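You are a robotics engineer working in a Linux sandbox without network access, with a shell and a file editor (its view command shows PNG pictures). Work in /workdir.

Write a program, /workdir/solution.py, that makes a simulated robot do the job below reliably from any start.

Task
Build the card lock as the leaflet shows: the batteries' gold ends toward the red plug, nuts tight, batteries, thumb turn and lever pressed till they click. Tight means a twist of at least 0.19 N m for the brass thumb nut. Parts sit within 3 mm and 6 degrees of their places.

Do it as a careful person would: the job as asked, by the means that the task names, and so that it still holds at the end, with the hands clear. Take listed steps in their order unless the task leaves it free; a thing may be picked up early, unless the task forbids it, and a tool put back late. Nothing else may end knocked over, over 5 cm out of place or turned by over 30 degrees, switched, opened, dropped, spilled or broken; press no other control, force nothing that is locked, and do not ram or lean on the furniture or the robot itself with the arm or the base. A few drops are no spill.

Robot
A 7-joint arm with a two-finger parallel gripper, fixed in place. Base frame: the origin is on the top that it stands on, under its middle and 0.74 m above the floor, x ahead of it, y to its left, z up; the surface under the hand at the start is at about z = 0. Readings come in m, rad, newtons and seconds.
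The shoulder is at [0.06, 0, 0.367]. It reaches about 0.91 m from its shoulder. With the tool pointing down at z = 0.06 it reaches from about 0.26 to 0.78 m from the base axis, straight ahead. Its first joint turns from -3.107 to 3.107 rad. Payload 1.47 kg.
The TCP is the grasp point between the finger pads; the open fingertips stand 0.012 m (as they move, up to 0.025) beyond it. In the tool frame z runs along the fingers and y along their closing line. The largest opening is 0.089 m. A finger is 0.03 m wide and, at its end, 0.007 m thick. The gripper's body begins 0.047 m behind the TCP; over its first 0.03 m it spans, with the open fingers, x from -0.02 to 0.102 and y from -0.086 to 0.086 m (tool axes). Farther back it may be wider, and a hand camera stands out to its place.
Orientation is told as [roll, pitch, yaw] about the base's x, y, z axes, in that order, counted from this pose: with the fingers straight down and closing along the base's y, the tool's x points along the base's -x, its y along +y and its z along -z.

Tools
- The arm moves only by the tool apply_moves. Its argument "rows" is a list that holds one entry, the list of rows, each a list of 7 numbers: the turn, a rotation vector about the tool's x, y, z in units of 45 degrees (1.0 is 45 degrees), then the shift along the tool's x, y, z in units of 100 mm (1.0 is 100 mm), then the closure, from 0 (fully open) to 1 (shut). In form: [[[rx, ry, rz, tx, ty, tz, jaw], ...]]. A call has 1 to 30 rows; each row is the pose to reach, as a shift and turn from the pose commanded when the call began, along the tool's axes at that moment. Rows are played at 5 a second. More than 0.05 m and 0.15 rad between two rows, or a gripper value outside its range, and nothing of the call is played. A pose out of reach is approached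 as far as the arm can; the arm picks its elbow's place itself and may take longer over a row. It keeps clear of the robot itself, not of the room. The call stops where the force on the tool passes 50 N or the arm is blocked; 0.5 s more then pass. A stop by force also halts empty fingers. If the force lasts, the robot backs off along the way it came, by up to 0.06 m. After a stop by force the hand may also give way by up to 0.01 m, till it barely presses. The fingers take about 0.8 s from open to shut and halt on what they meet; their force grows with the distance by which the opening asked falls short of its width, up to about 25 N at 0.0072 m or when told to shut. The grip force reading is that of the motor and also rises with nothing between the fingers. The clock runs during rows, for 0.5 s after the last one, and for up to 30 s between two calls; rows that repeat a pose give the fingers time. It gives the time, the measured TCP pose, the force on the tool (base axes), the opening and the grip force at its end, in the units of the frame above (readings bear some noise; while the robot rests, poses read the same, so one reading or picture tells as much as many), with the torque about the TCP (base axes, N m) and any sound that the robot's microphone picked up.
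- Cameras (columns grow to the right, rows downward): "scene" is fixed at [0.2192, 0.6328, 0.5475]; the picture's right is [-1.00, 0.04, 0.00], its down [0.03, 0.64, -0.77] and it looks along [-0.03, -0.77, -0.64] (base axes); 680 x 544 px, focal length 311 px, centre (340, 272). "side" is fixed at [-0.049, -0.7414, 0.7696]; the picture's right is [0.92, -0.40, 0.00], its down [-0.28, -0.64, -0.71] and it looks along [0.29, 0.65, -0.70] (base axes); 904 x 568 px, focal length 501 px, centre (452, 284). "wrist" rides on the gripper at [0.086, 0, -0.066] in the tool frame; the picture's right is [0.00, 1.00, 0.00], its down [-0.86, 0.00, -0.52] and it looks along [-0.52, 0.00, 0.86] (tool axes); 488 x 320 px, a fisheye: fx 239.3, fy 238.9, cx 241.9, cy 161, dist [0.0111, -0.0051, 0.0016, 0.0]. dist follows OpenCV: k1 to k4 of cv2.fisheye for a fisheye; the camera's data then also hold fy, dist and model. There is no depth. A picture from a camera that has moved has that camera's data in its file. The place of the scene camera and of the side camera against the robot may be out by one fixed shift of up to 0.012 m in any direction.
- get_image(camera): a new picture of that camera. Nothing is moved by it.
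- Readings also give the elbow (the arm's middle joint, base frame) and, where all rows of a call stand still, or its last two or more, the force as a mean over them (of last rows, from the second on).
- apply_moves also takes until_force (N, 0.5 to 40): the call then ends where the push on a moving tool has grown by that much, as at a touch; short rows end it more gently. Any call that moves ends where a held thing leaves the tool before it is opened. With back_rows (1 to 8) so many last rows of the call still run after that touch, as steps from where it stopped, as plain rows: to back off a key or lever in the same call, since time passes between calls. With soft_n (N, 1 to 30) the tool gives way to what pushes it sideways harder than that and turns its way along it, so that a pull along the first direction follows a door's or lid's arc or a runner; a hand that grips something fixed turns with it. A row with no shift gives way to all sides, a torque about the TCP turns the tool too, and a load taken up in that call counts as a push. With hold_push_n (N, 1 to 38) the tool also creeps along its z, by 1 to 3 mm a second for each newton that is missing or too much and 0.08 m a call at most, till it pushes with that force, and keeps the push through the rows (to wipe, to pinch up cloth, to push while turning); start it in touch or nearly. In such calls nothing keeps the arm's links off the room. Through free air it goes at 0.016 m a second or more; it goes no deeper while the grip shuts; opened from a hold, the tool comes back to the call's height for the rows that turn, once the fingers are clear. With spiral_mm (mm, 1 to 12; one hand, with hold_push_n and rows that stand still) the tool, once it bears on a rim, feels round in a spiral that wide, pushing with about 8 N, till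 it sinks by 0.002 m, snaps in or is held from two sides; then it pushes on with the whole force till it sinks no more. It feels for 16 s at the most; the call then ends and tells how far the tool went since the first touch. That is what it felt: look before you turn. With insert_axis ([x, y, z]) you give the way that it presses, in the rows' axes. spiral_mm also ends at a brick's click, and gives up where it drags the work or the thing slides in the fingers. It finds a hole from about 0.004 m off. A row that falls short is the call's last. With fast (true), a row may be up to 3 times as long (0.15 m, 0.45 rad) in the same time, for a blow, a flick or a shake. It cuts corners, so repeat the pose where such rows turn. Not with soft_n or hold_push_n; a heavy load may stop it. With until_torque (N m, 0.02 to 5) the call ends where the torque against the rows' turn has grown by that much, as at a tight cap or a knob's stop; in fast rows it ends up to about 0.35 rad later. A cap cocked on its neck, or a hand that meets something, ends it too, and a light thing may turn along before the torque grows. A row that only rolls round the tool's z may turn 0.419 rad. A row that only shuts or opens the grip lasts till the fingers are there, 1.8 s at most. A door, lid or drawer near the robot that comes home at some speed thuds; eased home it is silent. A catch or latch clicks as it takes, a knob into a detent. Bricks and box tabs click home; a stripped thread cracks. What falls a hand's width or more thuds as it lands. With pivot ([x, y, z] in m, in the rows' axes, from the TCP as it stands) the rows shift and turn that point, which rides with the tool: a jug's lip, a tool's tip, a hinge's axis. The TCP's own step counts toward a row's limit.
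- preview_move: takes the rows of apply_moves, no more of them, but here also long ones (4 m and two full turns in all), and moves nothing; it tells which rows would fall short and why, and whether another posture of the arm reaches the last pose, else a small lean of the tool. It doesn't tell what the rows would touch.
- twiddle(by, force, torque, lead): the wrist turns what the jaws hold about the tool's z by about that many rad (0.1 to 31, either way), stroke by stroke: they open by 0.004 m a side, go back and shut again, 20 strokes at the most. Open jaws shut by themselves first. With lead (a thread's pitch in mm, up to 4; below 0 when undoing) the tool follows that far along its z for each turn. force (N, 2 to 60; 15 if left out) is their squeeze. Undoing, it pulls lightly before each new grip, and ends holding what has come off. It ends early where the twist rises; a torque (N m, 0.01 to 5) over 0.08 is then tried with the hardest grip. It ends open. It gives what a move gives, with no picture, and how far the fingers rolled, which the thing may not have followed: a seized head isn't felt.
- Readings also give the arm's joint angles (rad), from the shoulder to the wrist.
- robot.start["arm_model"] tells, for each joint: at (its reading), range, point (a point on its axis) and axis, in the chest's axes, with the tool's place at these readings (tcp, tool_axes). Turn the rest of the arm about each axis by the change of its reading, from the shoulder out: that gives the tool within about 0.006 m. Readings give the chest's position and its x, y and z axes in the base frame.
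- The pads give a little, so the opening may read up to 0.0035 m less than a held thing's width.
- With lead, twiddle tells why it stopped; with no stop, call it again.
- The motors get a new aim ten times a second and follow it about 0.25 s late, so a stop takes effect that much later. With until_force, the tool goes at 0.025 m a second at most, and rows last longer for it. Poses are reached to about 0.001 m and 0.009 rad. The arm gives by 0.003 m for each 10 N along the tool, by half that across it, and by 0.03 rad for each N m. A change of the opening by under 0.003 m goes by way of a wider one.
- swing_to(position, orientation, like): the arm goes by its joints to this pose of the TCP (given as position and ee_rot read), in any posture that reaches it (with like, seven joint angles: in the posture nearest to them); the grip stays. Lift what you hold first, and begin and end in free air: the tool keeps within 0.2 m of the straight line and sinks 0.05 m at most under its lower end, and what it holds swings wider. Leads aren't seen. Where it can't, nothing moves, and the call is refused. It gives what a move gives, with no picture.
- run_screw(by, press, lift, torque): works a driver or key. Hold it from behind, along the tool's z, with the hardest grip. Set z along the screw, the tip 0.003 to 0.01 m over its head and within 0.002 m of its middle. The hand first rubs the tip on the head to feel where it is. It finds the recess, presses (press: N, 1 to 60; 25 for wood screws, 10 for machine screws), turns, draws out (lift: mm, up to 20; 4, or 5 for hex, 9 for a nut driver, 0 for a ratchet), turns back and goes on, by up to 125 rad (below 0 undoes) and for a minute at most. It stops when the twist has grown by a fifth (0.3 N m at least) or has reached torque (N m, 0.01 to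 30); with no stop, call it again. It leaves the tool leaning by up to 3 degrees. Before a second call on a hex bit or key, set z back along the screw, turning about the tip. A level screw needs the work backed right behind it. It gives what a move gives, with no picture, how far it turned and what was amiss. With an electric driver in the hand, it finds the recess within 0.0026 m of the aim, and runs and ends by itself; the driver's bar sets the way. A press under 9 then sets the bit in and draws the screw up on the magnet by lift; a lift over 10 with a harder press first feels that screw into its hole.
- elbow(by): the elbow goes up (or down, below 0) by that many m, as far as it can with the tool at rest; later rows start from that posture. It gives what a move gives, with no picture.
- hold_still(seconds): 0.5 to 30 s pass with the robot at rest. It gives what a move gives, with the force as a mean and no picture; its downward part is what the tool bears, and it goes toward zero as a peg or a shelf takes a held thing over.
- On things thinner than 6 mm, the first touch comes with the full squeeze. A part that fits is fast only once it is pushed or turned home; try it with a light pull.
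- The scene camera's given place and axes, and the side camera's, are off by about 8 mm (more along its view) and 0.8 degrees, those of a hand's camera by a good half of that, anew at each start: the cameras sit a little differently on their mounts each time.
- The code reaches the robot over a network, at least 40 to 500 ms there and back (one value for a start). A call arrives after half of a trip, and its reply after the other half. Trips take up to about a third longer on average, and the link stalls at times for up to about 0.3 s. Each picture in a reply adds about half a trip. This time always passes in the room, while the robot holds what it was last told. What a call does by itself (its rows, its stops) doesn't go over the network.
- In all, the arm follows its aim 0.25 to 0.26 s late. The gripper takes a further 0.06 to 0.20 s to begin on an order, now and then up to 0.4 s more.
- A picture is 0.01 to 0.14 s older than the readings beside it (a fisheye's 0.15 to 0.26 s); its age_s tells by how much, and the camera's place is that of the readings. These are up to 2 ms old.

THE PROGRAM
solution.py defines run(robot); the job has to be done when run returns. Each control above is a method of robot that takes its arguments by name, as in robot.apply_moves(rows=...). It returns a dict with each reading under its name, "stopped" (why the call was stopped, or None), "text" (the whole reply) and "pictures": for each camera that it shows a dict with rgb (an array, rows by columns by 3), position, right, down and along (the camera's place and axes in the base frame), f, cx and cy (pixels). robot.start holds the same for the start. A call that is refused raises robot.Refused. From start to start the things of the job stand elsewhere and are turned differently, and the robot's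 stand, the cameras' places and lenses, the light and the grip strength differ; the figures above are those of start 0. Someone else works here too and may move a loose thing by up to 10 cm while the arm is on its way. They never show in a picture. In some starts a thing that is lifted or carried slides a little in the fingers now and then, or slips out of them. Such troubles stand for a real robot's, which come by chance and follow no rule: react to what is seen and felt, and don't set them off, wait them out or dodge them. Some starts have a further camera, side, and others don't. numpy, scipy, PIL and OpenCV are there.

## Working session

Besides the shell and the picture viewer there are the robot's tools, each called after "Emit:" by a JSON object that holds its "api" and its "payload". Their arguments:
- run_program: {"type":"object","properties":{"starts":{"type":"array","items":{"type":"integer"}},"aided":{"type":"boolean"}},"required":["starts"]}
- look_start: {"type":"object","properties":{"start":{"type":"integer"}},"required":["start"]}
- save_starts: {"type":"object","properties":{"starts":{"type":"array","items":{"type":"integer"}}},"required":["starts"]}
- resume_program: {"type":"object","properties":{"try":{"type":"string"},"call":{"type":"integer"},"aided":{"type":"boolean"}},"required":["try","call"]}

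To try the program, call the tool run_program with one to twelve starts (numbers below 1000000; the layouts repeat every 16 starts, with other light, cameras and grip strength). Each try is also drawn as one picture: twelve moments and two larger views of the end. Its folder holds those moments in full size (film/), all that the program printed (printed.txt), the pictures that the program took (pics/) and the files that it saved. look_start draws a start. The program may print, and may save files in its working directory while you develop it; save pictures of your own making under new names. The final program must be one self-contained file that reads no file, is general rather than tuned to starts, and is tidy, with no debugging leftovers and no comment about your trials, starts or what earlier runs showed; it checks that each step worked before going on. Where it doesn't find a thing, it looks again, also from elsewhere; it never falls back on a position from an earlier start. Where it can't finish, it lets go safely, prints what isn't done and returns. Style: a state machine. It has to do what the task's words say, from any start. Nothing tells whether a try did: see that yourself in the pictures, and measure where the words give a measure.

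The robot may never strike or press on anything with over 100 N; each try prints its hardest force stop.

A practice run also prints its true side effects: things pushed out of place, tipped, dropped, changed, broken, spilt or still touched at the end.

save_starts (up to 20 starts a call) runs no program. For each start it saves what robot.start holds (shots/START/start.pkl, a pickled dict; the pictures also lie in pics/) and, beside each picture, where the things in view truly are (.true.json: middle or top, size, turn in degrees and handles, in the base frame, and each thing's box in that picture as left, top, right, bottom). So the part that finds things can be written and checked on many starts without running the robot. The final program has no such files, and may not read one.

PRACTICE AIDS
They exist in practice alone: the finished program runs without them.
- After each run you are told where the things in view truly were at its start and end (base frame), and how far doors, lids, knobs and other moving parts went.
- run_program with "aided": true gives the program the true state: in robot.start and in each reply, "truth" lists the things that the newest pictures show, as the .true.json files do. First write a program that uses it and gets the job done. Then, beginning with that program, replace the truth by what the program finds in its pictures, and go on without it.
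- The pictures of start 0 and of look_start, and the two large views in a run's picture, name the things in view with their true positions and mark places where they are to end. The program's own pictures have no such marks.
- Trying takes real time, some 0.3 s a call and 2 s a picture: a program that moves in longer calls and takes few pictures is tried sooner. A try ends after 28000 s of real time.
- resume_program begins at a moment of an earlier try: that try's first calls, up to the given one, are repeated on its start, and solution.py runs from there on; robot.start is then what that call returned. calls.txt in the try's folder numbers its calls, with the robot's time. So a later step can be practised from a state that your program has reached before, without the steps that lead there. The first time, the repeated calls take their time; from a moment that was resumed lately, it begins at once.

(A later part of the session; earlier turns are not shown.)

```bash
cd /workdir; cat dev/p0_head.py dev/p1_shapes.py dev/p1_parts.py
```

```text
"""Builds the card lock: a state machine that finds, fetches, fits and checks each part in the leaflet's order."""
import itertools
import re
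from collections import namedtuple
from functools import cached_property

import cv2
import numpy as np
from scipy import ndimage
from scipy.sparse.csgraph import dijkstra
from scipy.spatial.transform import Rotation

MM = 1e-3
PI = np.pi
UP = np.array([0.0, 0.0, 1.0])


# ---------------------------------------------------------------- poses (4 x 4 matrices)

def pose(shift=(0, 0, 0), turn=(0, 0, 0)):
    """The pose with this origin and this rotation vector."""
    T = np.eye(4)
    T[:3, :3] = cv2.Rodrigues(np.array(turn, float))[0]
    T[:3, 3] = shift
    return T


def flat(x, y, z=0.0, yaw=0.0):
    return pose((x, y, z), (0, 0, yaw))


def inverse(T):
    out = np.eye(4)
    out[:3, :3] = T[:3, :3].T
    out[:3, 3] = -T[:3, :3].T @ T[:3, 3]
    return out


def carry(T, points):
    return np.asarray(points) @ T[:3, :3].T + T[:3, 3]


def shifted(T, by):
    out = T.copy()
    out[:3, 3] += by
    return out


def turn_of(T):
    return Rotation.from_matrix(T[:3, :3]).as_rotvec()


def yaw_of(T):
    return np.arctan2(T[1, 0], T[0, 0])


def wrap(angle, period=2 * PI):
    return (angle + period / 2) % period - period / 2


def norm(vectors):
    return np.linalg.norm(vectors, axis=-1)


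FINGERS_DOWN = np.diag([-1.0, 1.0, -1.0, 1.0])


def tool_pose(reading):
    T = np.eye(4)
    T[:3, :3] = Rotation.from_euler("xyz", reading["ee_rot"]).as_matrix()
    T[:3, 3] = reading["position"]
    return T @ FINGERS_DOWN


def angles_of(T):
    return Rotation.from_matrix((T @ FINGERS_DOWN)[:3, :3]).as_euler("xyz")


# ---------------------------------------------------------------- shapes

CUBE = np.array(list(itertools.product((-1, 0, 1), repeat=3)))


class Solid:
    """A box, or a cylinder about its own z. `edges` names those that show in a picture: top, sides, bottom."""

    def __init__(self, T, half, is_round=False, paint=None, edges=""):
        self.T, self.back, self.half = T, inverse(T), np.array(half, float)
        self.is_round, self.paint, self.edges = is_round, paint, edges

    def placed(self, T):
        return Solid(T @ self.T, self.half, self.is_round, self.paint, self.edges)

    def distance(self, points):
        """Signed distances from its surface."""
        p = abs(carry(self.back, points))
        if self.is_round:
            d = np.stack([norm(p[..., :2]), p[..., 2]], -1) - self.half[1:]
        else:
            d = p - self.half
        return norm(np.maximum(d, 0)) + np.minimum(d.max(-1), 0)

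    def entry(self, eye, points, shrink=0.0):
        """How far along the way from the eye to each point (1 at the point) it is entered; inf where it is missed."""
        half = self.half - shrink
        start = carry(self.back, eye)
        way = carry(self.back, points) - start + 1e-12
        a, b = (-half - start) / way, (half - start) / way
        near, far = np.minimum(a, b).max(-1), np.maximum(a, b).min(-1)
        if self.is_round:
            square = (way[..., :2] ** 2).sum(-1)
            middle = -(way[..., :2] @ start[:2]) / square
            reach = middle ** 2 - (start[:2] @ start[:2] - half[0] ** 2) / square
            root = np.sqrt(np.maximum(reach, 0))
            near, far = np.maximum(near, middle - root), np.minimum(far, middle + root)
        return np.where((near < far) & (far > 0) & (half.min() > 0), near, np.inf)

    def outline(self, eye, spacing):
        """Points on the edges named, as seen from the eye, and the edges' directions there."""
        hx, hy, hz = self.half
        ex, ey, _ = carry(self.back, eye)

        def spread(half):
            count = int(np.clip(2 * half / spacing, 1, 40))
            return ((np.arange(count) + 1) / (count + 1) * 2 - 1) * half

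        rows = []
        for z in [hz] * ("t" in self.edges) + [-hz] * ("b" in self.edges):
            if self.is_round:
                angles = np.linspace(0, 2 * PI, max(8, int(2 * PI * hx / spacing)), endpoint=False)
                rows += [(hx * c, hx * s, z, -s, c, 0) for c, s in zip(np.cos(angles), np.sin(angles))]
            else:
                rows += [(x, y, z, 1, 0, 0) for y in (-hy, hy) for x in spread(hx)]
                rows += [(x, y, z, 0, 1, 0) for x in (-hx, hx) for y in spread(hy)]
        if "s" in self.edges:
            if self.is_round:
                angles = np.arctan2(ey, ex) + np.array([-1, 1]) * np.arccos(min(1, hx / np.hypot(ex, ey)))
                corners = zip(hx * np.cos(angles), hx * np.sin(angles))
            else:
                corners = [(i * hx, j * hy) for i in (-1, 1) for j in (-1, 1) if (i * ex > hx) != (j * ey > hy)]
            rows += [(x, y, z, 0, 0, 1) for x, y in corners for z in spread(hz)]
        rows = np.array(rows).reshape(-1, 6)
        return carry(self.T, rows[:, :3]), rows[:, 3:] @ self.T[:3, :3].T


def box(x, y, length, width, bottom, top, paint=None, edges=""):
    """An upright box; this and the next two take millimetres."""
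    half = np.array([length, width, top - bottom]) * MM / 2
    return Solid(flat(x * MM, y * MM, (bottom + top) * MM / 2), half, False, paint, edges)


def drum(x, y, diameter, bottom, top, paint=None, edges=""):
    half = np.array([diameter, diameter, top - bottom]) * MM / 2
    return Solid(flat(x * MM, y * MM, (bottom + top) * MM / 2), half, True, paint, edges)


def rod(begin, end, diameter, paint=None, edges=""):
    begin, end = np.array(begin) * MM, np.array(end) * MM
    length = norm(end - begin)
    turn = np.cross(UP, end - begin)
    T = pose((begin + end) / 2, turn / norm(turn) * np.arccos((end - begin)[2] / length))
    return Solid(T, (diameter * MM / 2, diameter * MM / 2, length / 2), True, paint, edges)


def placed(solids, T):
    return [solid.placed(T) for solid in solids]


def clearance(balls, solids):
    """The least gap between the solids and each set of balls (rows of x, y, z, radius)."""
    gap = np.full(balls.shape[:-2], 1.0)
    low, high = balls.reshape(-1, 4).min(0), balls.reshape(-1, 4).max(0)
    for solid in solids:
        outside = np.maximum(low[:3] - solid.T[:3, 3], solid.T[:3, 3] - high[:3]).clip(0)
        if norm(outside) < norm(solid.half) + high[3] + 0.05:
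            gap = np.minimum(gap, (solid.distance(balls[..., :3]) - balls[..., 3]).min(-1))
    return gap


def hidden(points, eye, solids, shrink=0.3 * MM, depth=1.0):
    """Whether a solid lies on the way from the eye to each point, or on `depth` times that way."""
    covered = np.zeros(points.shape[:-1], bool)
    ways = (points - eye) / norm(points - eye)[..., None]
    for solid in solids:
        centre, size = solid.T[:3, 3] - eye, norm(solid.half - shrink)
        near = ways @ centre > np.sqrt(centre @ centre - size ** 2) if norm(centre) > size else ~covered
        if near.any():
            covered[near] |= solid.entry(eye, points[near], shrink) < depth
    return covered


# ---------------------------------------------------------------- the things of the job
# Each kind is drawn in its own frame, in mm, with z = 0 at its underside. Once fitted, a part's axes are the lock's:
# x runs from the battery end to the hub end, y to the side that the lever points to.

# Where the fingers take a part. At yaw 0 they close along its y; tips is their height and gap their room on each side.
# A grip that isn't exact only serves to bring the part to a better place; skew is how far askew it may be taken for that.
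Grip = namedtuple("Grip", "x y yaw width tips gap cost skew exact", defaults=(6, 0.0, 0.0, True))


class Kind:
    """A sort of thing: what it looks like, the room it takes, how often its shape repeats in a turn, its grips.
    Its twins are the other poses in which it has much the same colours."""

    def __init__(self, name, looks, hull, repeats=1, grips=(), count=1, twins=()):
        self.name, self.looks, self.hull, self.repeats, self.grips, self.count = name, looks, hull, repeats, grips, count
        self.twins = [np.eye(4), *twins]
        self.corners = np.vstack([carry(solid.T, CUBE * solid.half) for solid in looks])
        self.radius, self.height = norm(self.corners[:, :2]).max(), self.corners[:, 2].max()
        self.is_round = looks[0].is_round and repeats > 2


class Thing:
    """Something in the room; grade tells how good the best view of it was, trust how well it matched there."""

    def __init__(self, kind, T, grade=np.inf, trust=1.0):
        self.kind, self.T, self.grade, self.trust = kind, T, grade, trust
        self.area, self.visits = 0.0, 0

    @property
    def is_sure(self):
        return self.trust > 1.3 and self.grade > 2.2

    def looks(self):
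        return placed(self.kind.looks, self.T)

    def hull(self):
        return placed(self.kind.hull, self.T)


def pair(size):
    return (-size, size)


def all_round(width, tips):
    return [Grip(0, 0, yaw, width, tips) for yaw in np.arange(12) * PI / 12]


STANDOFFS = ((-3, -17), (-3, 17), (19, 17))
BASE = Kind(
    "lock base",
    [box(0, 0, 360, 100, 0, 45, "wood"), box(0, 0, 312.5, 60.8, 45, 47.5, "plate", "t"),
     drum(100, 0, 22.1, 47, 58.4, "hub", "t"), box(100, 0, 8.1, 8.1, 58.4, 58.4, "dark", "t"), box(50, 0, 7, 4, 47, 86)]
    + [drum(x, 0, 9.6, 47, 70.5) for x in pair(143)] + [drum(x, 0, 5.8, 70.5, 89) for x in pair(143)],
    [box(0, 0, 360, 100, 0, 45), box(0, 0, 410, 30, 0, 6), box(0, 0, 312, 60, 45, 47), drum(100, 0, 22, 47, 58),
     box(50, 0, 7, 4, 47, 86), box(50, 0, 33, 27, 47, 52)]
    + [drum(x, 0, 9.6, 47, 70.5) for x in pair(143)] + [drum(x, 0, 5.8, 70.5, 89) for x in pair(143)]
    + [drum(x, y, 3, 47, 59) for x, y in STANDOFFS] + [drum(x, 0, 4, 47, 56) for x in (-116, -60)])
LEAFLET_SLOPE = np.arctan2(265, 193)
LEAFLET = Kind(
    "leaflet", [Solid(pose(turn=(LEAFLET_SLOPE, 0, 0)) @ flat(0, 0.164, -0.001), (0.21, 0.164, 0.001), False, "paper")],
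    [Solid(pose(turn=(LEAFLET_SLOPE, 0, 0)) @ flat(0, 0.164, -0.004), (0.222, 0.167, 0.008)),
     box(0, 130, 440, 220, 0, 25), box(0, 175, 440, 140, 0, 140)])
TRAY = Kind(
    "tray", [box(0, 0, 134, 71, 0, 4, "pine", "t")],
    [box(0, 0, 134, 71, 0, 4)] + [box(x, y, 7, 3, 4, 7) for x in pair(22.5) + pair(59) for y in pair(13.7) + pair(31)], 2)
BLOCK = Kind(
    "spindle's block",
    [box(0, 0, 35.7, 35.7, 0, 18, "pine", "ts"), box(0, 0, 8, 8, 18, 50)],
    [box(0, 0, 36, 36, 0, 19), box(0, 0, 8, 8, 0, 50)], 4)
MOTOR = Kind(
    "motor unit",
    [box(0, 0, 25.8, 41.6, 0, 18, "white", "ts"), drum(0, 0, 9, 18, 18, "dark", "t")]
    + [drum(0, y, 10, 18, 18.7, "steel", "t") for y in pair(13.5)],
    [box(0, 0, 26, 42, 0, 18.5)], 2, [Grip(0, 0, 0, 41.6, 5, skew=0.25), Grip(0, 0, PI / 2, 26, 7.5, 6, 0.2, 0.4)])
SPINDLE = Kind(
    "spindle", [box(0, 0, 8, 8, 0, 44, "steel", "s"), box(0, 0, 5, 5, 44, 46, "steel")], [box(0, 0, 8, 8, 0, 46)], 4,
    [Grip(0, 0, yaw, 8, 24, 10) for yaw in (0, PI / 2)])
CAM = Kind(
    "cam", [drum(0, 0, 31.8, 0, 11, "brass", "ts"), box(0, 0, 8.6, 8.6, 11, 11, "dark", "t")],
    [drum(0, 0, 32, 0, 11)], 4, all_round(31.8, 2.5), twins=[flat(0, 0, 0, k * PI / 12) for k in range(1, 6)])
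BOARD = Kind(
    "reader board",
    [box(0, 0, 34, 46.4, 0, 1.4, "green", "t"), box(0, 0, 16, 18, 1.6, 14, "steel", "t"),
     box(10, -17, 10, 8, 1.6, 7, "white", "t")] + [drum(x - 8, y, 4.5, 1.6, 1.6, None, "t") for x, y in STANDOFFS],
    [box(0, 0, 34, 46, 0, 2), box(0, 0, 16, 18, 0, 14), box(10, -17, 10, 8, 0, 7)], 1,
    [Grip(0, 0, PI / 2, 16, 8.5), Grip(0, 0, 0, 18, 8.5, 6, 0.1)])
HOLDER = Kind(
    "battery holder",
    [box(0, 0, 111.4, 52.3, 0, 2.8, "black", "t"), box(49.8, 0, 5.8, 8.2, 3, 15.6, "red", "t")]
    + [box(x, 0, 2, 52.3, 3, 17, "black", "t") for x in pair(54.7)]
    + [box(x, y, 5.5, 3, 3, 12, "black") for x in (-45, -9, 9, 45) for y in (-24, -6, 6, 24)],
    [box(0, 0, 112, 52, 0, 3), box(0, 0, 23.5, 52, 0, 13)] + [box(x, 0, 14, 52, 0, 16.6) for x in pair(49)], 1,
    [Grip(0, 0, 0, 52, 1.5), Grip(0, 0, PI / 2, 23.5, 4.5, 5, 0.3, exact=False)])
BATTERY = Kind(
    "battery", [rod((-24.7, 0, 7), (9.7, 0, 7), 13.6, "blue", "sbt"), rod((9.7, 0, 7), (23.4, 0, 7), 13.6, "brass", "st")],
    [rod((-25, 0, 7), (25, 0, 7), 14)], 1,
    [Grip(0, 0, 0, 14, 4.5, skew=0.7), Grip(0, 0, 0, 14, 4.5, 3, 0.5, 0.4)]
    + [Grip(x, 0, 0, 14, 3, 3, 0.6, 0.3, False) for x in pair(20)], 4)
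COVER = Kind(
    "cover",
    [box(0, 0, 312, 60, 0, 27, "grey", "t"), box(-60, 0, 89, 43.5, 27, 27, "label", "t"),
     drum(50, 0, 8.6, 27, 27, "dark", "t"), drum(100, 0, 12.5, 27, 27, "dark", "t")]
    + [drum(x, 0, 6.2, 27, 27, "dark", "t") for x in pair(143)],
    [box(0, 0, 312, 60, 0, 27)], 1, [Grip(x, 0, 0, 60, 9, 5, abs(x) / 40) for x in (0, -15, 15)])
NUT = Kind(
    "nut", [drum(0, 0, 24.6, 0, 13.6, "brass", "ts"), drum(0, 0, 5.8, 13.6, 13.6, "dark", "t")],
    [drum(0, 0, 24.5, 0, 14)], 24, all_round(24.5, 3), 2)
THUMB_TURN = Kind(
    "thumb turn", [drum(0, 0, 21.7, 0, 15.5, "steel", "ts"), box(0, 0, 9.4, 30, 15.5, 27, "steel", "t")],
    [drum(0, 0, 22, 0, 15.5), box(0, 0, 9, 32, 15.5, 28.5)], 2, [Grip(0, 0, PI / 2, 9, 16.5, 8)])
LEVER = Kind(
    "lever",
    [drum(0, 0, 24, 0, 38, "steel", "s"), drum(0, 0, 21, 38, 39.7, "steel", "t"),
     rod((0, 12, 30), (0, 100, 30), 15.8, "steel", "s"), drum(0, 105, 15, 0, 33, "steel")],
    [drum(0, 0, 24, 0, 40), rod((0, 0, 30), (0, 113, 30), 16), drum(0, 105, 16, 0, 32)], 1,
    [Grip(0, y, PI / 2, 16, 21, 8, abs(y - 40) / 40) for y in (40, 32, 55)], twins=[flat(0, 0.101, 0, PI), flat(0, 0.004), flat(0, -0.004)])

# The leaflet's steps: a part, its seat on the lock, how far above the seat it first meets the lock (rise) and comes to
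# rest (rest), and how it is made fast from there.
Step = namedtuple("Step", "kind seat rise rest fastening", defaults=(0.0, None))
STEPS = ([Step(MOTOR, flat(0.05, 0, 0.047), 0.039), Step(SPINDLE, flat(0.1, 0, 0.047), 0.011),
          Step(CAM, flat(0.1, 0, 0.058), 0.035), Step(BOARD, flat(0.008, 0, 0.052), 0.008),
          Step(HOLDER, flat(-0.074, 0, 0.047), 0.009)]
         + [Step(BATTERY, flat(-0.074 + x, y, 0.0507), 0.0135, 0.0047, "click") for x in pair(0.027) for y in pair(0.015)]
         + [Step(COVER, flat(0, 0, 0.047), 0.046)]
         + [Step(NUT, flat(x, 0, 0.074), 0.0155, 0.0065, "thread") for x in pair(0.143)]
         + [Step(THUMB_TURN, flat(0.05, 0, 0.074), 0.014, 0.001, "click"),
            Step(LEVER, flat(0.1, 0, 0.074), 0.019, 0.001, "click")])
```

```bash
cd /workdir; cat dev/p3_kin.py dev/p2_view.py dev/p2_fit.py
```

```text
# ---------------------------------------------------------------- the robot's body

SHOULDER = np.array([0.06, 0.0, 0.367])
UPPER_ARM = np.array([0.0525, 0.0, 0.293])
FOREARM = np.array([-0.0775, 0.0, 0.3425])
WRIST_TO_TCP = np.array([-0.076, 0.0, 0.247])
JOINT_LOW = np.array([-2.9, -1.5, -2.9, 0.6, -2.98, -1.2, -2.95])
JOINT_HIGH = np.array([2.9, 1.9, 2.9, 3.1, 2.98, 2.0, 2.95])
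WIDEST = 0.0887
STAND = [box(0, 43, 277, 347, 68, 102), drum(0, 0, 226, 0, 70), drum(60, 0, 130, 100, 114),
         drum(60, 0, 104, 100, 270), drum(60, 0, 140, 270, 430), drum(-90, 170, 90, 100, 1500)]


def about(axis, angles):
    """Rotation matrices about the y (1) or the z axis (2)."""
    c, s = np.cos(angles), np.sin(angles)
    R = np.zeros(np.shape(angles) + (3, 3))
    i, j = (axis + 1) % 3, (axis + 2) % 3
    R[..., axis, axis], R[..., i, i], R[..., j, j], R[..., j, i], R[..., i, j] = 1, c, c, s, -s
    return R


def links(q):
    """For rows of joint angles: the elbow, the wrist, the forearm's axes and the tool's pose."""
    upper = about(2, q[:, 0]) @ about(1, q[:, 1]) @ about(2, q[:, 2])
    fore = upper @ about(1, q[:, 3])
    hand = fore @ about(2, q[:, 4]) @ about(1, q[:, 5])
    elbow = SHOULDER + upper @ UPPER_ARM
    wrist = elbow + fore @ FOREARM
    T = np.tile(np.eye(4), (len(q), 1, 1))
    T[:, :3, :3], T[:, :3, 3] = hand @ about(2, q[:, 6] + PI), wrist + hand @ WRIST_TO_TCP
    return elbow, wrist, fore, T


def postures(T):
    """The joint angles that give this tool pose, one row for each of many places of the elbow."""
    def axes(a, b):
        return np.stack([a, b, np.cross(a, b)], -1)

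    def unit(vectors):
        return vectors / (norm(vectors)[:, None] + 1e-12)

    q7 = np.tile(np.linspace(JOINT_LOW[6], JOINT_HIGH[6], 170), 2)
    side = np.repeat([1.0, -1.0], len(q7) // 2)
    hand = T[:3, :3] @ about(2, -q7 - PI)
    reach = T[:3, 3] - hand @ WRIST_TO_TCP - SHOULDER
    bend = (norm(reach) ** 2 - UPPER_ARM @ UPPER_ARM - FOREARM @ FOREARM) / (2 * norm(UPPER_ARM) * norm(FOREARM))
    q4 = np.arccos(bend.clip(-1, 1)) + np.arctan2(*UPPER_ARM[::2]) - np.arctan2(*FOREARM[::2])
    own_line, own_forearm = unit(UPPER_ARM + about(1, q4) @ FOREARM), about(1, q4)[:, :, 2]
    along = (own_line * own_forearm).sum(1)
    own_aside = own_forearm - along[:, None] * own_line
    line, hinge = unit(reach), hand[:, :, 1]
    slant = (line * hinge).sum(1)
    square = hinge - slant[:, None] * line
    swivel = -along * slant / (norm(own_aside) * norm(square) + 1e-12)
    aside = (swivel[:, None] * unit(square)
             + (side * np.sqrt(1 - swivel.clip(-1, 1) ** 2))[:, None] * np.cross(line, unit(square)))
    upper = axes(line, aside) @ axes(own_line, unit(own_aside)).transpose(0, 2, 1)
    wrist = (upper @ about(1, q4)).transpose(0, 2, 1) @ hand
    q = np.stack([np.arctan2(upper[:, 1, 2], upper[:, 0, 2]), np.arccos(upper[:, 2, 2].clip(-1, 1)),
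                  np.arctan2(upper[:, 2, 1], -upper[:, 2, 0]), q4, np.arctan2(-wrist[:, 0, 1], wrist[:, 1, 1]),
                  np.arctan2(-wrist[:, 2, 0], wrist[:, 2, 2]), q7], 1)[(abs(bend) < 1) & (abs(swivel) < 1)]
    mirrored = q.copy()
    mirrored[:, [0, 2]], mirrored[:, 1] = wrap(q[:, [0, 2]] + PI), -q[:, 1]
    q = np.vstack([q, mirrored])
    return q[((q >= JOINT_LOW) & (q <= JOINT_HIGH)).all(1)]


def strain(q):
    """How far postures are from the plain one, with the elbow up and the joints clear of their ends."""
    room = np.minimum(q - JOINT_LOW, JOINT_HIGH - q)
    return 0.6 * abs(q[:, 2]) + 0.4 * abs(q[:, 4]) + (1 - room / [.3, .3, .3, .1, .3, .3, .4]).clip(0).sum(1) * 0.5


def fingertip(width):
    """How far the fingertips stand beyond the TCP at this opening."""
    return np.sqrt(0.055 ** 2 - (width / 2 - 0.0089) ** 2) - 0.030


def finger_balls(width):
    """The fingers as balls, in the tool's frame."""
    pad, tip = width / 2 / MM, fingertip(width) / MM
    rows = [(x, pad + 3.5, tip - back, 3.5) for x in (-13, -6.5, 0, 6.5, 13) for back in (3.5, 12)]
    rows += [(x, pad + 6, tip - back, 6) for x in (-10, 0, 10) for back in (22, 32)]
    rows += [(x, pad + out, tip - back, size) for x in (-7, 7) for out, back, size in ((10, 46, 10), (26, 61, 16))]
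    rows += [(0, (pad + 26 + 35) / 2, (tip - 61 - 91) / 2, 21)]
    return np.vstack([rows, np.array(rows) * [1, -1, 1, 1]]) * MM


BODY_BALLS = np.array([(0, 20, -70, 20), (0, -20, -70, 20), (0, 18, -107, 36), (0, -18, -107, 36), (0, 0, -140, 45),
                       (0, 0, -180, 45), (0, 0, -225, 50), (-48, 0, -120, 25), (-48, 0, -145, 25), (93, 0, -79, 25),
                       (65, 0, -108, 15), (0, 46, -145, 38), (0, -46, -145, 38)]) * MM


def hand_balls(width):
    return np.vstack([finger_balls(width), BODY_BALLS])


def balls_at(T, balls):
    """The balls carried by one pose or by a stack of them."""
    centres = balls[:, :3] @ np.swapaxes(T[..., :3, :3], -1, -2) + T[..., None, :3, 3]
    return np.concatenate([centres, np.broadcast_to(balls[:, 3:], centres.shape[:-1] + (1,))], -1)


def arm_balls(q):
    """The forearm and the wrist as balls, for rows of joint angles."""
    elbow, wrist, fore, _ = links(q)
    centres = np.stack([elbow, wrist - 0.24 * fore[:, :, 2], wrist - 0.16 * fore[:, :, 2],
                        wrist - 0.08 * fore[:, :, 2], wrist], 1)
    sizes = np.broadcast_to(np.array([0.07, 0.05, 0.05, 0.055, 0.06])[:, None], (len(q), 5, 1))
    return np.concatenate([centres, sizes], -1)


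class Space:
    """The postures and the ways that are open to the arm among some solids; the hand and its load are given as balls.
    Shunned postures are those that the robot has refused or failed to work from."""

    TRAVEL = np.array([1, 1.5, 0.7, 1.5, 0.4, 0.5, 0.2])
    MARGIN = 0.022

    def __init__(self, balls, solids, shunned):
        self.balls, self.solids, self.shunned = balls, solids, np.reshape(shunned, (-1, 7))

    def gaps(self, q):
        """For rows of joint angles: the least gap to the robot's own body, and that to the solids."""
        moving = np.concatenate([balls_at(links(q)[3], self.balls), arm_balls(q)], 1)
        housing = SHOULDER + 0.05 * about(2, q[:, 0])[:, :, 1]
        own = (norm(moving[..., :3] - housing[:, None]) - moving[..., 3]).min(1) - 0.06
        return np.minimum(own, clearance(moving, STAND)), clearance(moving, self.solids)

    def is_shunned(self, q):
        return (abs(q[:, None] - self.shunned).max(-1) < 0.2).any(1)

    def posture(self, T, near=None, pull=3.0, margin=0.004):
        """The easiest clear posture for this pose, drawn toward a given one, and its cost."""
        q = postures(T)
        q = q[~self.is_shunned(q)]
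        costs = strain(q) + (0 if near is None else pull * norm(q - near))
        order = np.argsort(costs)
        for batch in (order[:6], order[6::3]):
            if len(batch):
                own, _ = Space(self.balls, [], []).gaps(q[batch])
                good = (own > margin) & (clearance(arm_balls(q[batch]), self.solids) > 0.015)
                if good.any():
                    return q[batch[good.argmax()]], costs[batch[good.argmax()]]
        return None, np.inf

    def is_clear(self, a, b):
        """Whether the straight way in joint space keeps clear; close to its ends it may be as tight as they are."""
        count = int(norm((b - a) * [1, 1, 0.7, 0.8, 0.4, 0.5, 0.3]) / 0.03) + 3
        q = a + np.linspace(0, 1, count)[:, None] * (b - a)
        if (links(q)[3][:, 2, 2] > -0.35).any() or (self.is_shunned(q) & (abs(q - a).max(1) > 0.3)).any():
            return False
        eased = 0.002 * np.arange(count)
        return all((gap > np.minimum(wanted, np.minimum(gap[0] + eased, gap[-1] + eased[::-1]) - 0.004)).all()
                   for gap, wanted in zip(self.gaps(q), (0.015, self.MARGIN)))

    def stations(self, start, goal):
        """Postures above the two ends and between them, and a few in the open."""
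        wishes = []
        for q, T in zip((start, goal), links(np.array([start, goal]))[3]):
            out = (T[:3, 3] - SHOULDER) * [1, 1, 0]
            wishes += [(shifted(T, rise * UP + out * (radius / norm(out) - 1)), q) for rise in (0, 0.04, 0.09, 0.16, 0.26)
                       for radius in {norm(out), np.clip(norm(out), 0.25, 0.55), 0.33}]
        for q in (start + share * (goal - start) for share in (0.25, 0.5, 0.75)):
            T = links(q[None])[3][0]
            wishes += [(shifted(T, (height - T[2, 3]) * UP), q) for height in (0.16, 0.25, 0.35)]
        for azimuth, height, roll in itertools.product((-1.0, 0.0, 1.0), (0.2, 0.33), (-2, 0, 2)):
            wishes.append((flat(0.06, 0, height, azimuth) @ flat(0.33, 0, 0, PI + roll) @ FINGERS_DOWN, None))
        found = [self.posture(T, q, margin=0.02)[0] for T, q in wishes]
        return np.reshape([q for q in found if q is not None], (-1, 7))

    def scatter(self, start, goal, rng):
        """Random postures round the straight way, most of them near its ends."""
        shares = rng.uniform(-0.5, 1.5, (400, 1)).clip(0, 1)
        q = start + shares * (goal - start) + rng.normal(size=(400, 7)) * rng.uniform(0.05, 0.4, (400, 1))
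        return q[((q > JOINT_LOW) & (q < JOINT_HIGH)).all(1)]

    def route(self, start, goal):
        """Postures that lead from start to goal on clear straight ways, or None."""
        if self.is_clear(start, goal):
            return [goal]
        nodes, verdicts, rng = np.array([start, goal]), {}, np.random.default_rng(0)
        for attempt in range(4):
            more = self.scatter(start, goal, rng) if attempt else self.stations(start, goal)
            own, other = self.gaps(more)
            nodes = np.vstack([nodes, more[(own > 0.02) & (other > self.MARGIN) & ~self.is_shunned(more)][:60]])
            lengths = norm((nodes[:, None] - nodes) * self.TRAVEL) + 0.25
            for (i, j), clear in verdicts.items():
                lengths[i, j] = lengths[j, i] = lengths[i, j] if clear else np.inf
            for _ in range(250):
                total, before = dijkstra(lengths, indices=1, return_predecessors=True)
                if not np.isfinite(total[0]):
                    break
                path = [0]
                while path[-1] != 1:
                    path.append(before[path[-1]])
                for i, j in zip(path, path[1:]):
                    verdicts[i, j] = verdicts.get((i, j)) or self.is_clear(nodes[i], nodes[j])
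                    if not verdicts[i, j]:
                        lengths[i, j] = lengths[j, i] = np.inf
                        break
                else:
                    return list(nodes[path[1:]])
        return None


# ---------------------------------------------------------------- the hand camera

class Camera:
    """The fisheye on the hand. Its place on the tool is refined on the lock base."""

    def __init__(self, reading):
        picture = reading["pictures"]["wrist"]
        place = np.eye(4)
        axes = np.array([picture["right"], picture["down"], picture["along"]]).T
        place[:3, :3], place[:3, 3] = Rotation.from_matrix(axes).as_matrix(), picture["position"]
        self.mount = inverse(tool_pose(reading)) @ place
        self.focal = np.array([picture["f"], picture["fy"]])
        self.centre = np.array([picture["cx"], picture["cy"]]) - 0.5
        self.dist = np.append(np.array(picture["dist"])[::-1], 1)
        self.size = np.array(picture["rgb"].shape[1::-1])
        pixels = np.stack(np.meshgrid(*map(np.arange, self.size)), -1)
        offsets = (pixels - self.centre) / self.focal
        angle = norm(offsets)
        for _ in range(4):
            angle = norm(offsets) / np.polyval(self.dist, angle ** 2)
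        self.rays = np.dstack([offsets * (np.sin(angle) / (norm(offsets) + 1e-9))[..., None], np.cos(angle)])
        self.table_tone = None
        self.field = (angle < 1.0) & (pixels > 2).all(-1) & (pixels < self.size - [3, 24]).all(-1)

    def project(self, points):
        """Pixels of points that are given in the camera's frame."""
        aside = norm(points[..., :2]) + 1e-12
        angle = np.arctan2(aside, points[..., 2])
        scale = angle * np.polyval(self.dist, np.minimum(angle, 1.4) ** 2) / aside
        return points[..., :2] * scale[..., None] * self.focal + self.centre

    def free_field(self, width):
        """The pixels that show the room and not the fingers."""
        pad, tip = width / 2 / MM, fingertip(width) / MM
        mask = self.field.astype(np.uint8)
        for side in (-1, 1):
            for half, inner, outer, front, back in ((16.5, 0, 8, 0, 20), (16.5, 0, 13, 14, 45), (20, -8, 42, 42, 70)):
                corners = itertools.product(pair(half), side * (pad + np.array([inner - 0.5, outer])),
                                            (tip - front + 0.5, tip - back))
                pixels = self.project(carry(inverse(self.mount), np.array(list(corners)) * MM))
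                cv2.fillConvexPoly(mask, cv2.convexHull(pixels.round().astype(np.int32)), 0)
        return cv2.erode(mask, np.ones((5, 5), np.uint8)) > 0


def sample(image, pixels, method=cv2.INTER_LINEAR):
    """The image's values at these pixels, interpolated."""
    shape = pixels.shape[:-1]
    count = int(np.prod(shape))
    grid = np.zeros((count // 4096 + 1, 4096 if count > 4096 else max(count, 1), 2), np.float32)
    grid.reshape(-1, 2)[:count] = pixels.reshape(-1, 2)
    values = cv2.remap(image, grid, None, method, borderMode=cv2.BORDER_REPLICATE)
    return values.reshape((-1,) + image.shape[2:])[:count].reshape(shape + image.shape[2:])


class View:
    """One picture of the hand camera, with the pose of the tool."""

    def __init__(self, camera, rgb, tool, width):
        self.camera, self.rgb, self.tool = camera, rgb, tool
        self.free = camera.free_field(width)
        self.soft = cv2.GaussianBlur(np.sqrt(rgb.astype(np.float32)), (0, 0), 0.6)
        logs = np.log(cv2.GaussianBlur(rgb.astype(np.float32), (0, 0), 0.8) + 6)
        self.tones = np.dstack([logs[..., 0] - logs[..., 1], logs[..., 2] - logs[..., 1], logs[..., 1]])

    @cached_property
    def colours(self):
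        return colours_of(self.tones - self.camera.table_tone, self.free, self.rgb)

    @property
    def place(self):
        return self.tool @ self.camera.mount

    @property
    def eye(self):
        return self.place[:3, 3]

    def project(self, points):
        return self.camera.project(carry(inverse(self.place), points))

    def shows(self, pixels):
        column, row = np.moveaxis(np.clip(pixels.round(), 0, self.camera.size - 1).astype(int), -1, 0)
        return self.free[row, column]

    def ground(self, height):
        """Where each pixel's ray meets the level plane at this height."""
        rays = self.camera.rays @ self.place[:3, :3].T
        return self.eye + rays * ((height - self.eye[2]) / np.minimum(rays[..., 2:], -0.02))


# ---------------------------------------------------------------- fitting a shape to the edges in pictures

ON_TABLE = (0.01, 0.01, 0, 0, 0, 0.3)  # how far a pose may be off: three shifts and three turns in its own frame
Fit = namedtuple("Fit", "T match count spread")  # match is the share of its `count` edge points that the pictures show


def edge_offsets(view, pixels, normals, reach):
    """How far along its normal the picture's edge lies from each pixel, and how plainly it shows (0 to 1)."""
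    steps = np.arange(-reach - 1, reach + 1.01, 0.5)
    grid = (pixels[:, None, None] + steps[:, None, None] * normals[:, None, None]
            + np.array([[-1], [0], [1]]) * (normals[:, None, None, ::-1] * [1, -1]))
    profile = sample(view.soft, grid, cv2.INTER_CUBIC).mean(2)
    slope = norm(profile[:, 2:] - profile[:, :-2])
    inner = slope[:, 1:-1]
    peaks = inner * (inner >= slope[:, 2:]) * (inner > slope[:, :-2]) * np.exp(-(steps[2:-2] / reach) ** 2)
    rows, best = np.arange(len(pixels)), peaks.argmax(1)
    before, top, after = (slope[rows, best + k] for k in range(3))
    between = 0.25 * ((before - after) / np.minimum(before - 2 * top + after, -1e-6)).clip(-2, 2)
    return steps[2:-2][best] + between, np.clip(top / 0.6, 0, 1) * (peaks.max(1) > 0.1)


def seen_edges(looks, T, view, others):
    """The shape's edge points that the view shows (in the shape's frame), their pixels and the normals there."""
    eye = carry(inverse(T), view.eye)
    outlines = [solid.outline(eye, 2.5 * norm(eye - solid.T[:3, 3]) / view.camera.focal[0]) for solid in looks]
    points, ways = (np.vstack(column) for column in zip(*outlines))
    pixels = view.project(carry(T, points))
    along = view.project(carry(T, points + ways * MM)) - pixels
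    keep = view.shows(pixels) & (norm(along) > 0.2) & ~hidden(points, eye, looks)
    keep &= ~hidden(carry(T, points), view.eye, others)
    return points[keep], pixels[keep], along[keep, ::-1] * [1, -1] / norm(along[keep])[:, None]


def refine(looks, T, views, slack=ON_TABLE, reaches=(4, 3, 2, 2, 1.5), others=(), mount_slack=(0,) * 6):
    """Fits the pose, and with mount_slack the camera's place on the hand too, to the edges in the views."""
    camera, slack = views[0].camera, np.r_[slack, mount_slack]
    free, moved = np.flatnonzero(slack), np.zeros(12)
    first, mount = T, camera.mount
    for reach in reaches:
        slopes, offsets, plain = [], [], []
        for view in views:
            points, pixels, normals = seen_edges(looks, T, view, others)
            if len(points):
                nudged = [view.camera.project(carry(inverse(view.place @ pose(d[6:9], d[9:])) @ T @ pose(d[:3], d[3:6]),
                                                    points)) for d in np.eye(12)[free] * 1e-5]
                slopes.append(((np.array(nudged) - pixels) * normals).sum(-1).T * 1e5 * slack[free])
                offset, shown = edge_offsets(view, pixels, normals, reach)
                offsets.append(offset)
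                plain.append(shown)
        if not slopes:
            return Fit(T, 0.0, 0, slack[:6])
        slopes, offsets, plain = np.vstack(slopes), np.concatenate(offsets), np.concatenate(plain)
        misses = offsets
        for _ in range(5):
            weights = plain / (1 + (misses / (reach / 4)) ** 2) / (reach / 4) ** 2
            covariance = np.linalg.inv((slopes.T * weights) @ slopes + np.eye(len(free)))
            step = covariance @ (slopes.T @ (weights * offsets) - moved[free] / slack[free])
            misses = offsets - slopes @ step
        moved[free] += step * slack[free]
        T, camera.mount = first @ pose(moved[:3], moved[3:6]), mount @ pose(moved[6:9], moved[9:])
    spread = np.zeros(12)
    spread[free] = np.sqrt(covariance.diagonal()) * slack[free]
    return Fit(T, float(np.mean(np.minimum(plain * 2.5, 1) / (1 + (misses / 0.75) ** 4))), len(misses), spread[:6])
```

```bash
cd /workdir; cat dev/p2_find.py dev/p2_scene.py
```

```text
# ---------------------------------------------------------------- finding things by their colours

# How much each colour in a picture speaks for or against each paint of a shape.
COLOURS = ("table", "shade", "grey", "black", "blue", "green", "red", "brass", "brown", "glare")
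PAINTS = {"steel": (-0.4, 0.3, 1, -0.3, -1, -1, -1, -1, -0.3, 0.8),
          "white": (-0.7, 0, 1, -1, -1, -0.5, -1, -1, -1, 0.8),
          "grey": (-0.7, 0.1, 1, 0, -1, -1, -1, -1, -0.5, 0.8),
          "mirror": (0, 0.3, 0.4, 0, -1, -1, -1, -1, 0, 0.3),
          "plate": (-1, -0.5, 1, 0.8, 0, -1, -1, -1, -1, 0.5),
          "black": (-1, -0.2, 0.5, 1, -0.5, -0.5, 0, -1, -0.5, 0),
          "label": (-2, -1, -0.5, 2, -2, 2, -2, -2, -1, -0.5),
          "dark": (-0.3, 0.5, 0, 1, -1, -1, -1, 0.3, 0.5, -0.5),
          "blue": (-0.7, -0.3, 0.1, 0.2, 1, -1, -1, -1, -1, 0),
          "green": (-0.7, -0.3, -0.2, 0, -1, 1, -1, -1, -1, 0),
          "red": (-1, -1, -1, -1, -1, -1, 8, -1, 0, -1),
          "brass": (-0.7, -0.1, -0.7, -0.3, -1, -1, -0.5, 1, 0.2, 0.8),
          "hub": (-2, -2, -4, -1, -4, -4, -4, 8, 0, 4),
          "wood": (-1, 0.1, -0.7, -0.3, -1, -1, 0, 0, 1, -1),
          "pine": (-0.7, 0, -0.7, -1, -1, -1, -1, 0, 1, -0.5)}
Sighting = namedtuple("Sighting", "T score share area")  # score is about 1 at best; share is how much of the thing shows


def ramp(values, low, high):
    return np.clip((values - low) / (high - low), 0, 1)


def table_tone(views):
    """The commonest warm tone in these pictures."""
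    tones = np.vstack([view.tones[view.free] for view in views])
    tones = tones[(tones[:, 2] > np.percentile(tones[:, 2], 30)) & (tones[:, 0] - tones[:, 1] > 0.1)]
    apart = tones[::len(tones) // 300, None, :2] - tones[::len(tones) // 3000, :2]
    tone = tones[::len(tones) // 300][(norm(apart) < 0.03).sum(1).argmax()]
    return np.median(tones[norm(tones[:, :2] - tone[:2]) < 0.04], 0)


def colours_of(tones, free, rgb):
    """Each pixel's shares of the COLOURS, from its tones as against the table's."""
    def smooth(image):
        small = cv2.resize(image, None, fx=1 / 8, fy=1 / 8, interpolation=cv2.INTER_AREA)
        return cv2.resize(cv2.GaussianBlur(small, (0, 0), 4), image.shape[::-1])

    red, blue, light = np.moveaxis(tones, -1, 0)
    plain = ((np.hypot(red, blue) < 0.05) & (light > -0.7) & free).astype(np.float32)
    red, blue, light = (tone - smooth(tone * plain) / (smooth(plain) + 0.01) for tone in (red, blue, light))
    cool = ramp(blue - red, 0.04, 0.13)
    claims = {"blue": ramp(blue - red, 0.5, 0.7) * ramp(blue, 0.2, 0.35),
              "green": ramp(-red, 0.17, 0.3), "red": ramp(red + 0.4 * blue, 0.25, 0.5),
              "brass": np.maximum(ramp(-blue, 0.27, 0.42), ramp(-blue, 0.03, 0.15) * ramp(light, 0.2, 0.35)),
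              "glare": ramp(rgb[..., :2].min(-1).astype(np.float32), 235, 250),
              "black": np.maximum(cool * ramp(-light, 0.6, 0.95), ramp(-light, 1.3, 1.7)), "grey": cool,
              "brown": ramp(red + 0.35 * blue, 0.025, 0.055), "shade": ramp(-light, 0.12, 0.3), "table": 1}
    left, shares = np.ones_like(red), {}
    for colour, claim in claims.items():
        shares[colour] = left * claim
        left = left - shares[colour]
    return np.dstack([shares[colour] for colour in COLOURS]).astype(np.float32)


def painted(looks, eye, points):
    """The paint that the ray through each point meets first. Upright grey faces mirror the table."""
    paints, nearest = np.full(points.shape[:-1], "", "U6"), np.full(points.shape[:-1], np.inf)
    for k, solid in enumerate(looks):
        depth = solid.entry(eye, points, -0.01 * MM * (k + 1))
        front = depth < nearest
        paints[front], nearest[front] = solid.paint or "mirror", depth[front]
        if solid.paint in ("steel", "white", "grey") and solid.T[2, 2] > 0.99:
            heights = eye[2] + (points[..., 2] - eye[2]) * np.minimum(depth, 9)
            paints[front & (heights < solid.T[2, 3] + solid.half[2] - 2 * MM)] = "mirror"
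    return paints


def level_grid(centre, height, cell, count):
    ticks = np.arange(-count, count + 1) * cell
    return np.dstack([*np.meshgrid(centre[0] + ticks, centre[1] + ticks), np.full((len(ticks),) * 2, height)])


def search(kind, view, near, reach, others=(), turn=PI, height=None):
    """The pose within `reach` and `turn` of `near` in which the kind's paints agree best with the picture."""
    height = near[2, 3] + (0.7 * kind.height if height is None else height)
    slant = norm(view.eye[:2] - near[:2, 3]) / max(view.eye[2] - height, 0.03)
    size = kind.radius + min(0.7 * kind.height * (slant + 0.2), 0.5 * kind.radius + 0.01) + 0.004
    cell = max(size / (30 if turn > 1 else 70), reach / 25, 0.7 * norm(view.eye - near[:3, 3]) / view.camera.focal[0])
    count, spare = int(size / cell) + 2, int(np.ceil(reach / cell))
    window = level_grid(near[:2, 3], height, cell, count + spare)
    pixels = view.project(window)
    usable = view.shows(pixels) & ~hidden(window, view.eye, others, 0, 9)
    colours = sample(view.colours, pixels) * usable[..., None]
    votes = {paint: colours @ np.float32(row) for paint, row in PAINTS.items()}
    main = kind.looks[0].paint
    spill = -0.7 * colours @ np.float32(np.array(PAINTS[main]) == 1)
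    grid = window[spare:len(window) - spare, spare:len(window) - spare]
    period = min(2 * turn, 2 * PI / kind.repeats)
    steps = 1 if kind.is_round else int(period * kind.radius / (3 * cell)) + 1
    best = (-np.inf, None)
    for yaw in (np.arange(steps) - (steps - 1) / 2) * period / steps:
        T = near @ flat(0, 0, 0, yaw)
        paints = painted(kind.looks, carry(inverse(T), view.eye), carry(inverse(T), grid))
        body = (paints != "").astype(np.float32)
        wider = cv2.dilate(body, np.ones((5, 5)))
        total = cv2.matchTemplate(spill, wider - body, cv2.TM_CCORR)
        for paint in {solid.paint or "mirror" for solid in kind.looks} | {"mirror"}:
            total += cv2.matchTemplate(votes[paint], (paints == paint).astype(np.float32), cv2.TM_CCORR)
        if total.max() > best[0]:
            row, column = np.unravel_index(total.argmax(), total.shape)
            shown = usable[row:row + len(grid), column:column + len(grid)] * wider
            worth = (shown * body * np.where(paints == "mirror", 0.3, 1)).sum()
            best = (total.max(), Sighting(shifted(T, np.array([column - spare, row - spare, 0]) * cell),
                                          total.max() / max(worth, 1), shown.sum() / max(wider.sum(), 1), worth * cell ** 2))
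    return best[1]


def blobs(view, colour, ground, mask):
    """The patches of a colour within the mask: the area, the middle and the reach of each on the table."""
    mask = (mask & (view.colours[..., COLOURS.index(colour)] > 0.5)).astype(np.uint8)
    labels, count = ndimage.label(cv2.morphologyEx(mask, cv2.MORPH_CLOSE, np.ones((3, 3))))
    area = norm(ground - view.eye) ** 3 / view.eye[2] / view.camera.focal.prod()
    found = []
    for label, size in enumerate(ndimage.sum(area, labels, range(1, count + 1)), 1):
        if size > 20 * MM ** 2:
            inside = labels == label
            middle = np.average(ground[inside], 0, area[inside])
            found.append((size, middle, norm(ground[inside] - middle).max()))
    return found


# ---------------------------------------------------------------- what is known of the room

# The colour that gives each kind away, and the least and the most of it that is seen, in mm2.
TELLTALES = ((TRAY, "brown", 3000, 16000), (BLOCK, "brown", 400, 4500), (COVER, "grey", 5000, 60000),
             (HOLDER, "red", 20, 400), (HOLDER, "black", 1500, 12000), (LEVER, "grey", 500, 7000),
             (BOARD, "green", 150, 2500), (BATTERY, "blue", 100, 3500), (MOTOR, "grey", 400, 5000),
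             (THUMB_TURN, "grey", 80, 3000), (CAM, "brass", 350, 3000), (NUT, "brass", 120, 3000),
             (CAM, "glare", 300, 1500), (NUT, "glare", 150, 1000), (THUMB_TURN, "glare", 100, 1000),
             (MOTOR, "glare", 300, 2000))
SURE = 1.4  # the trust at which a thing's kind is beyond doubt
BROWN = COLOURS.index("brown")


class Scene:
    """The table, the things on it, and the lock with what has been fitted to it."""

    def __init__(self):
        self.things, self.fitted, self.base, self.leaflet = [], [], None, None
        self.table = np.zeros((0, 2), np.float32)

    @property
    def facing(self):
        """The lock's frame, turned so that its y points away from the robot."""
        return self.base.T @ flat(0, 0, 0, PI * (self.base.T[:2, 1] @ self.base.T[:2, 3] < 0))

    def everything(self):
        return self.things + self.fitted + [thing for thing in (self.base, self.leaflet) if thing]

    def hulls(self, *without):
        return [solid for thing in self.everything() if thing not in without for solid in thing.hull()]

    def obstacles(self, *without):
        """The things and the wall behind the table."""
        if self.base is None:
            return []
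        far = carry(inverse(self.facing), np.c_[self.table, np.zeros(len(self.table))])[:, 1].max()
        return self.hulls(*without) + [box(0, far / MM + 500, 4000, 1000, -100, 1500).placed(self.facing)]

    def covers(self, *without):
        """What may stand in the way of a view."""
        return STAND + self.hulls(*without, *self.of_kind(TRAY))

    def of_kind(self, kind):
        return sorted((thing for thing in self.things if thing.kind is kind), key=lambda thing: -thing.trust)

    def on_table(self, point, margin=0.0):
        return cv2.pointPolygonTest(self.table / np.float32(MM), tuple(point[:2] / MM), True) > margin / MM

    def map_table(self, view):
        ground = view.ground(0.0)
        mask = (view.colours[..., 0] > 0.8) & view.free & (norm(ground - view.eye) < 2.6 * view.eye[2])
        labels, count = ndimage.label(cv2.erode(mask.astype(np.uint8), np.ones((5, 5))))
        large = np.bincount(labels.ravel()) > 2500
        points = np.vstack([self.table, ground[large[labels] & (labels > 0), :2].astype(np.float32)])
        if len(points):
            self.table = cv2.convexHull(points)[:, 0]

    def find_base(self, view):
        ground = view.ground(0.0)
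        for size, middle, _ in blobs(view, "brown", ground, view.free & ~hidden(ground, view.eye, STAND)):
            if size > 0.008 and self.on_table(middle):
                seen = search(BASE, view, flat(*middle[:2]), 0.2, STAND, height=0.045)
                seen = search(BASE, view, seen.T, 0.02, STAND, 0.1, 0.045)
                grade = seen.score * seen.share
                if seen.score > 0.6 and seen.share > 0.6 and (self.base is None or grade > self.base.grade):
                    self.base = Thing(BASE, seen.T, grade)

    def find_leaflet(self, views):
        """The sheet stands behind the lock; its pose is where its rim parts paper from table in all the views."""
        rim = np.array([(x, 0, 0, 1) for x in np.linspace(-0.19, 0.19, 20)]
                       + [(side * 0.21, y, -side, 0) for side in (-1, 1) for y in np.linspace(0.01, 0.1, 10)])
        face = np.array(list(itertools.product(np.linspace(-0.19, 0.19, 9), (0.025, 0.05, 0.08, 0.12))))
        sheet = pose(turn=(LEAFLET_SLOPE, 0, 0))
        T = self.facing @ flat(0, 0.22)
        for step in (0.016, 0.004, 0.001):
            inside, outside = (rim[:, :2] + way * (step + 0.001) * rim[:, 2:] for way in (1, -1))
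            points = carry(sheet, np.pad(np.vstack([inside, outside, face]), ((0, 0), (0, 1))))
            ticks = np.arange(-4, 5) * step
            wide = np.arange(-12, 13) * step if step > 0.01 else ticks
            turns = ticks[abs(ticks) < 0.05] * 4
            poses = np.array([T @ flat(x, y, 0, yaw) for x in wide for y in wide[abs(wide) < 0.13] for yaw in turns])
            total = np.zeros(len(poses))
            for view in views:
                pixels = view.project(points @ poses[:, :3, :3].transpose(0, 2, 1) + poses[:, None, :3, 3])
                shown = np.split(view.shows(pixels), [len(rim), 2 * len(rim)], 1)
                table = np.split(sample(view.colours[..., :2].sum(-1), pixels), [len(rim), 2 * len(rim)], 1)
                total += ((table[1] - table[0]) * shown[0] * shown[1]).sum(1) - 2 * (table[2] * shown[2]).sum(1)
            T = poses[total.argmax()]
        self.leaflet = Thing(LEAFLET, T) if total.max() > 5 else None

    def observe(self, view):
        """Checks the loose things that are known against the view, and adds those that are new."""
        self.map_table(view)
        offers, tried = self.recheck(view), set()
        while self.take_best(offers + self.discover(view, tried)):
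            offers = []

    def recheck(self, view):
        """Forgets what is gone and updates what shows better than before; returns the things that are now in doubt."""
        doubtful = []
        for thing in list(self.things):
            if view.shows(view.project(carry(thing.T, thing.kind.corners))).mean() > 0.4:
                others = self.covers(thing)
                seen = search(thing.kind, view, thing.T, 0.008, others, 0.15)
                if seen.share > 0.5 and seen.score < 0.1:
                    self.things.remove(thing)
                elif seen.share > 0.5 and grade_of(seen, view) > thing.grade:
                    turned = search(thing.kind, view, thing.T @ flat(0, 0, 0, PI), 0.008, others, 0.15)
                    if thing.kind.repeats == 1 and turned.score > seen.score:
                        seen, thing.T = turned, turned.T
                    fresh = self.examine(thing.kind, seen, view, others, thing.T)
                    if fresh.trust > min(SURE, thing.trust) - 0.25:
                        thing.T, thing.grade, thing.trust = fresh.T, fresh.grade, fresh.trust
                        thing.area = fresh.area
                    if fresh.trust < SURE:
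                        self.things.remove(thing)
                        doubtful += [thing] * bool(seen.score > 0.3)
        return doubtful

    def discover(self, view, tried):
        """Tries each kind on the patches of its colour that nothing explains."""
        dubious = [thing for thing in self.things if len(self.of_kind(thing.kind)) > thing.kind.count]
        ground, others, found = view.ground(0.0), self.covers(*dubious), []
        mask = view.free & (norm(ground - view.eye) < min(0.62, 2.2 * view.eye[2]))
        mask[mask] = ~hidden(ground[mask], view.eye, others, -3 * MM)
        for tray in self.of_kind(TRAY):
            mask[mask] = ~(hidden(ground[mask], view.eye, tray.hull(), -3 * MM) & (view.colours[mask][:, BROWN] > 0.5))
        patches = {colour: blobs(view, colour, ground, mask) for colour in COLOURS[2:]}
        for kind, colour, least, most in TELLTALES:
            for size, middle, reach in patches[colour]:
                key = (kind, colour, *(middle / 0.004).round())
                if least < size / MM ** 2 < most and key not in tried and self.on_table(middle, 0.01):
                    tried.add(key)
                    middle = middle + (view.eye - middle) * 0.7 * kind.height / view.eye[2]
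                    seen = search(kind, view, flat(*middle[:2]), max(0.6 * reach, kind.radius), others)
                    if seen.score > 0.2 and seen.share > 0.5:
                        seen = search(kind, view, seen.T, 0.005, others, 0.15)
                        if seen.score > 0.4 and seen.share > 0.6:
                            found.append(self.examine(kind, seen, view, others))
        return found

    @staticmethod
    def examine(kind, seen, view, others, *guesses):
        fit = max((refine(kind.looks, T, [view], (0.003, 0.003, 0, 0, 0, 0.15), (4, 3, 2, 1.5), others)
                   for T in [seen.T @ twin for twin in kind.twins] + list(guesses)), key=lambda fit: fit.match)
        thing = Thing(kind, fit.T if fit.match > 0.3 else seen.T, grade_of(seen, view), min(seen.score, 0.8) + fit.match)
        thing.area = seen.area * seen.score
        return thing

    def take_best(self, offers):
        """Adds the things that match best, the large before the small, where there is room for them."""
        count, known = 0, list(self.things)
        for thing in sorted(offers, key=lambda thing: -thing.trust - 0.25 * np.log(thing.area)):
            clashes = [other for other in self.things if overlap(thing, other)]
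            if thing.trust > 0.95 and all(other in known and other.area < 0.5 * thing.area for other in clashes):
                self.things = [other for other in self.things if other not in clashes] + [thing]
                count += 1
        return count


def fit_base_and_mount(T, near, views):
    """Fits the base and the camera's place on the hand together: first by the colours in the near views, then by edges."""
    camera, rows, offsets = views[0].camera, [0.2 * np.eye(4)], [np.zeros(4)]
    for view in near:
        middle = view.ground(0.047)[tuple(camera.size[::-1] // 2)]
        seen = search(BASE, view, T, 0.025, STAND, 0.03, 0.047)
        rows.append(np.c_[np.eye(2), -view.tool[:2, :2]])
        offsets.append((carry(seen.T @ inverse(T), middle) - middle)[:2])
    shifts = np.linalg.lstsq(np.vstack(rows), np.concatenate(offsets), rcond=None)[0]
    camera.mount = flat(*shifts[2:]) @ camera.mount
    return refine(BASE.looks, shifted(T, (*shifts[:2], 0)), views, ON_TABLE, (10, 8, 6, 4, 3, 2, 2, 1.5), STAND,
                  (0.006,) * 3 + (0.012,) * 3)


def grade_of(seen, view):
    return seen.share ** 2 / norm(view.eye - seen.T[:3, 3])


def overlap(a, b):
    """Whether two things would fill the same room. Things may lie on the tray."""
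    if (a.kind is TRAY) != (b.kind is TRAY) and BLOCK not in (a.kind, b.kind):
        return False
    cores = [np.vstack([carry(solid.T, CUBE * solid.half * 0.4) for solid in thing.hull()]) for thing in (a, b)]
    return any((solid.distance(core) < 0).any() for thing, core in zip((b, a), cores) for solid in thing.hull())
```

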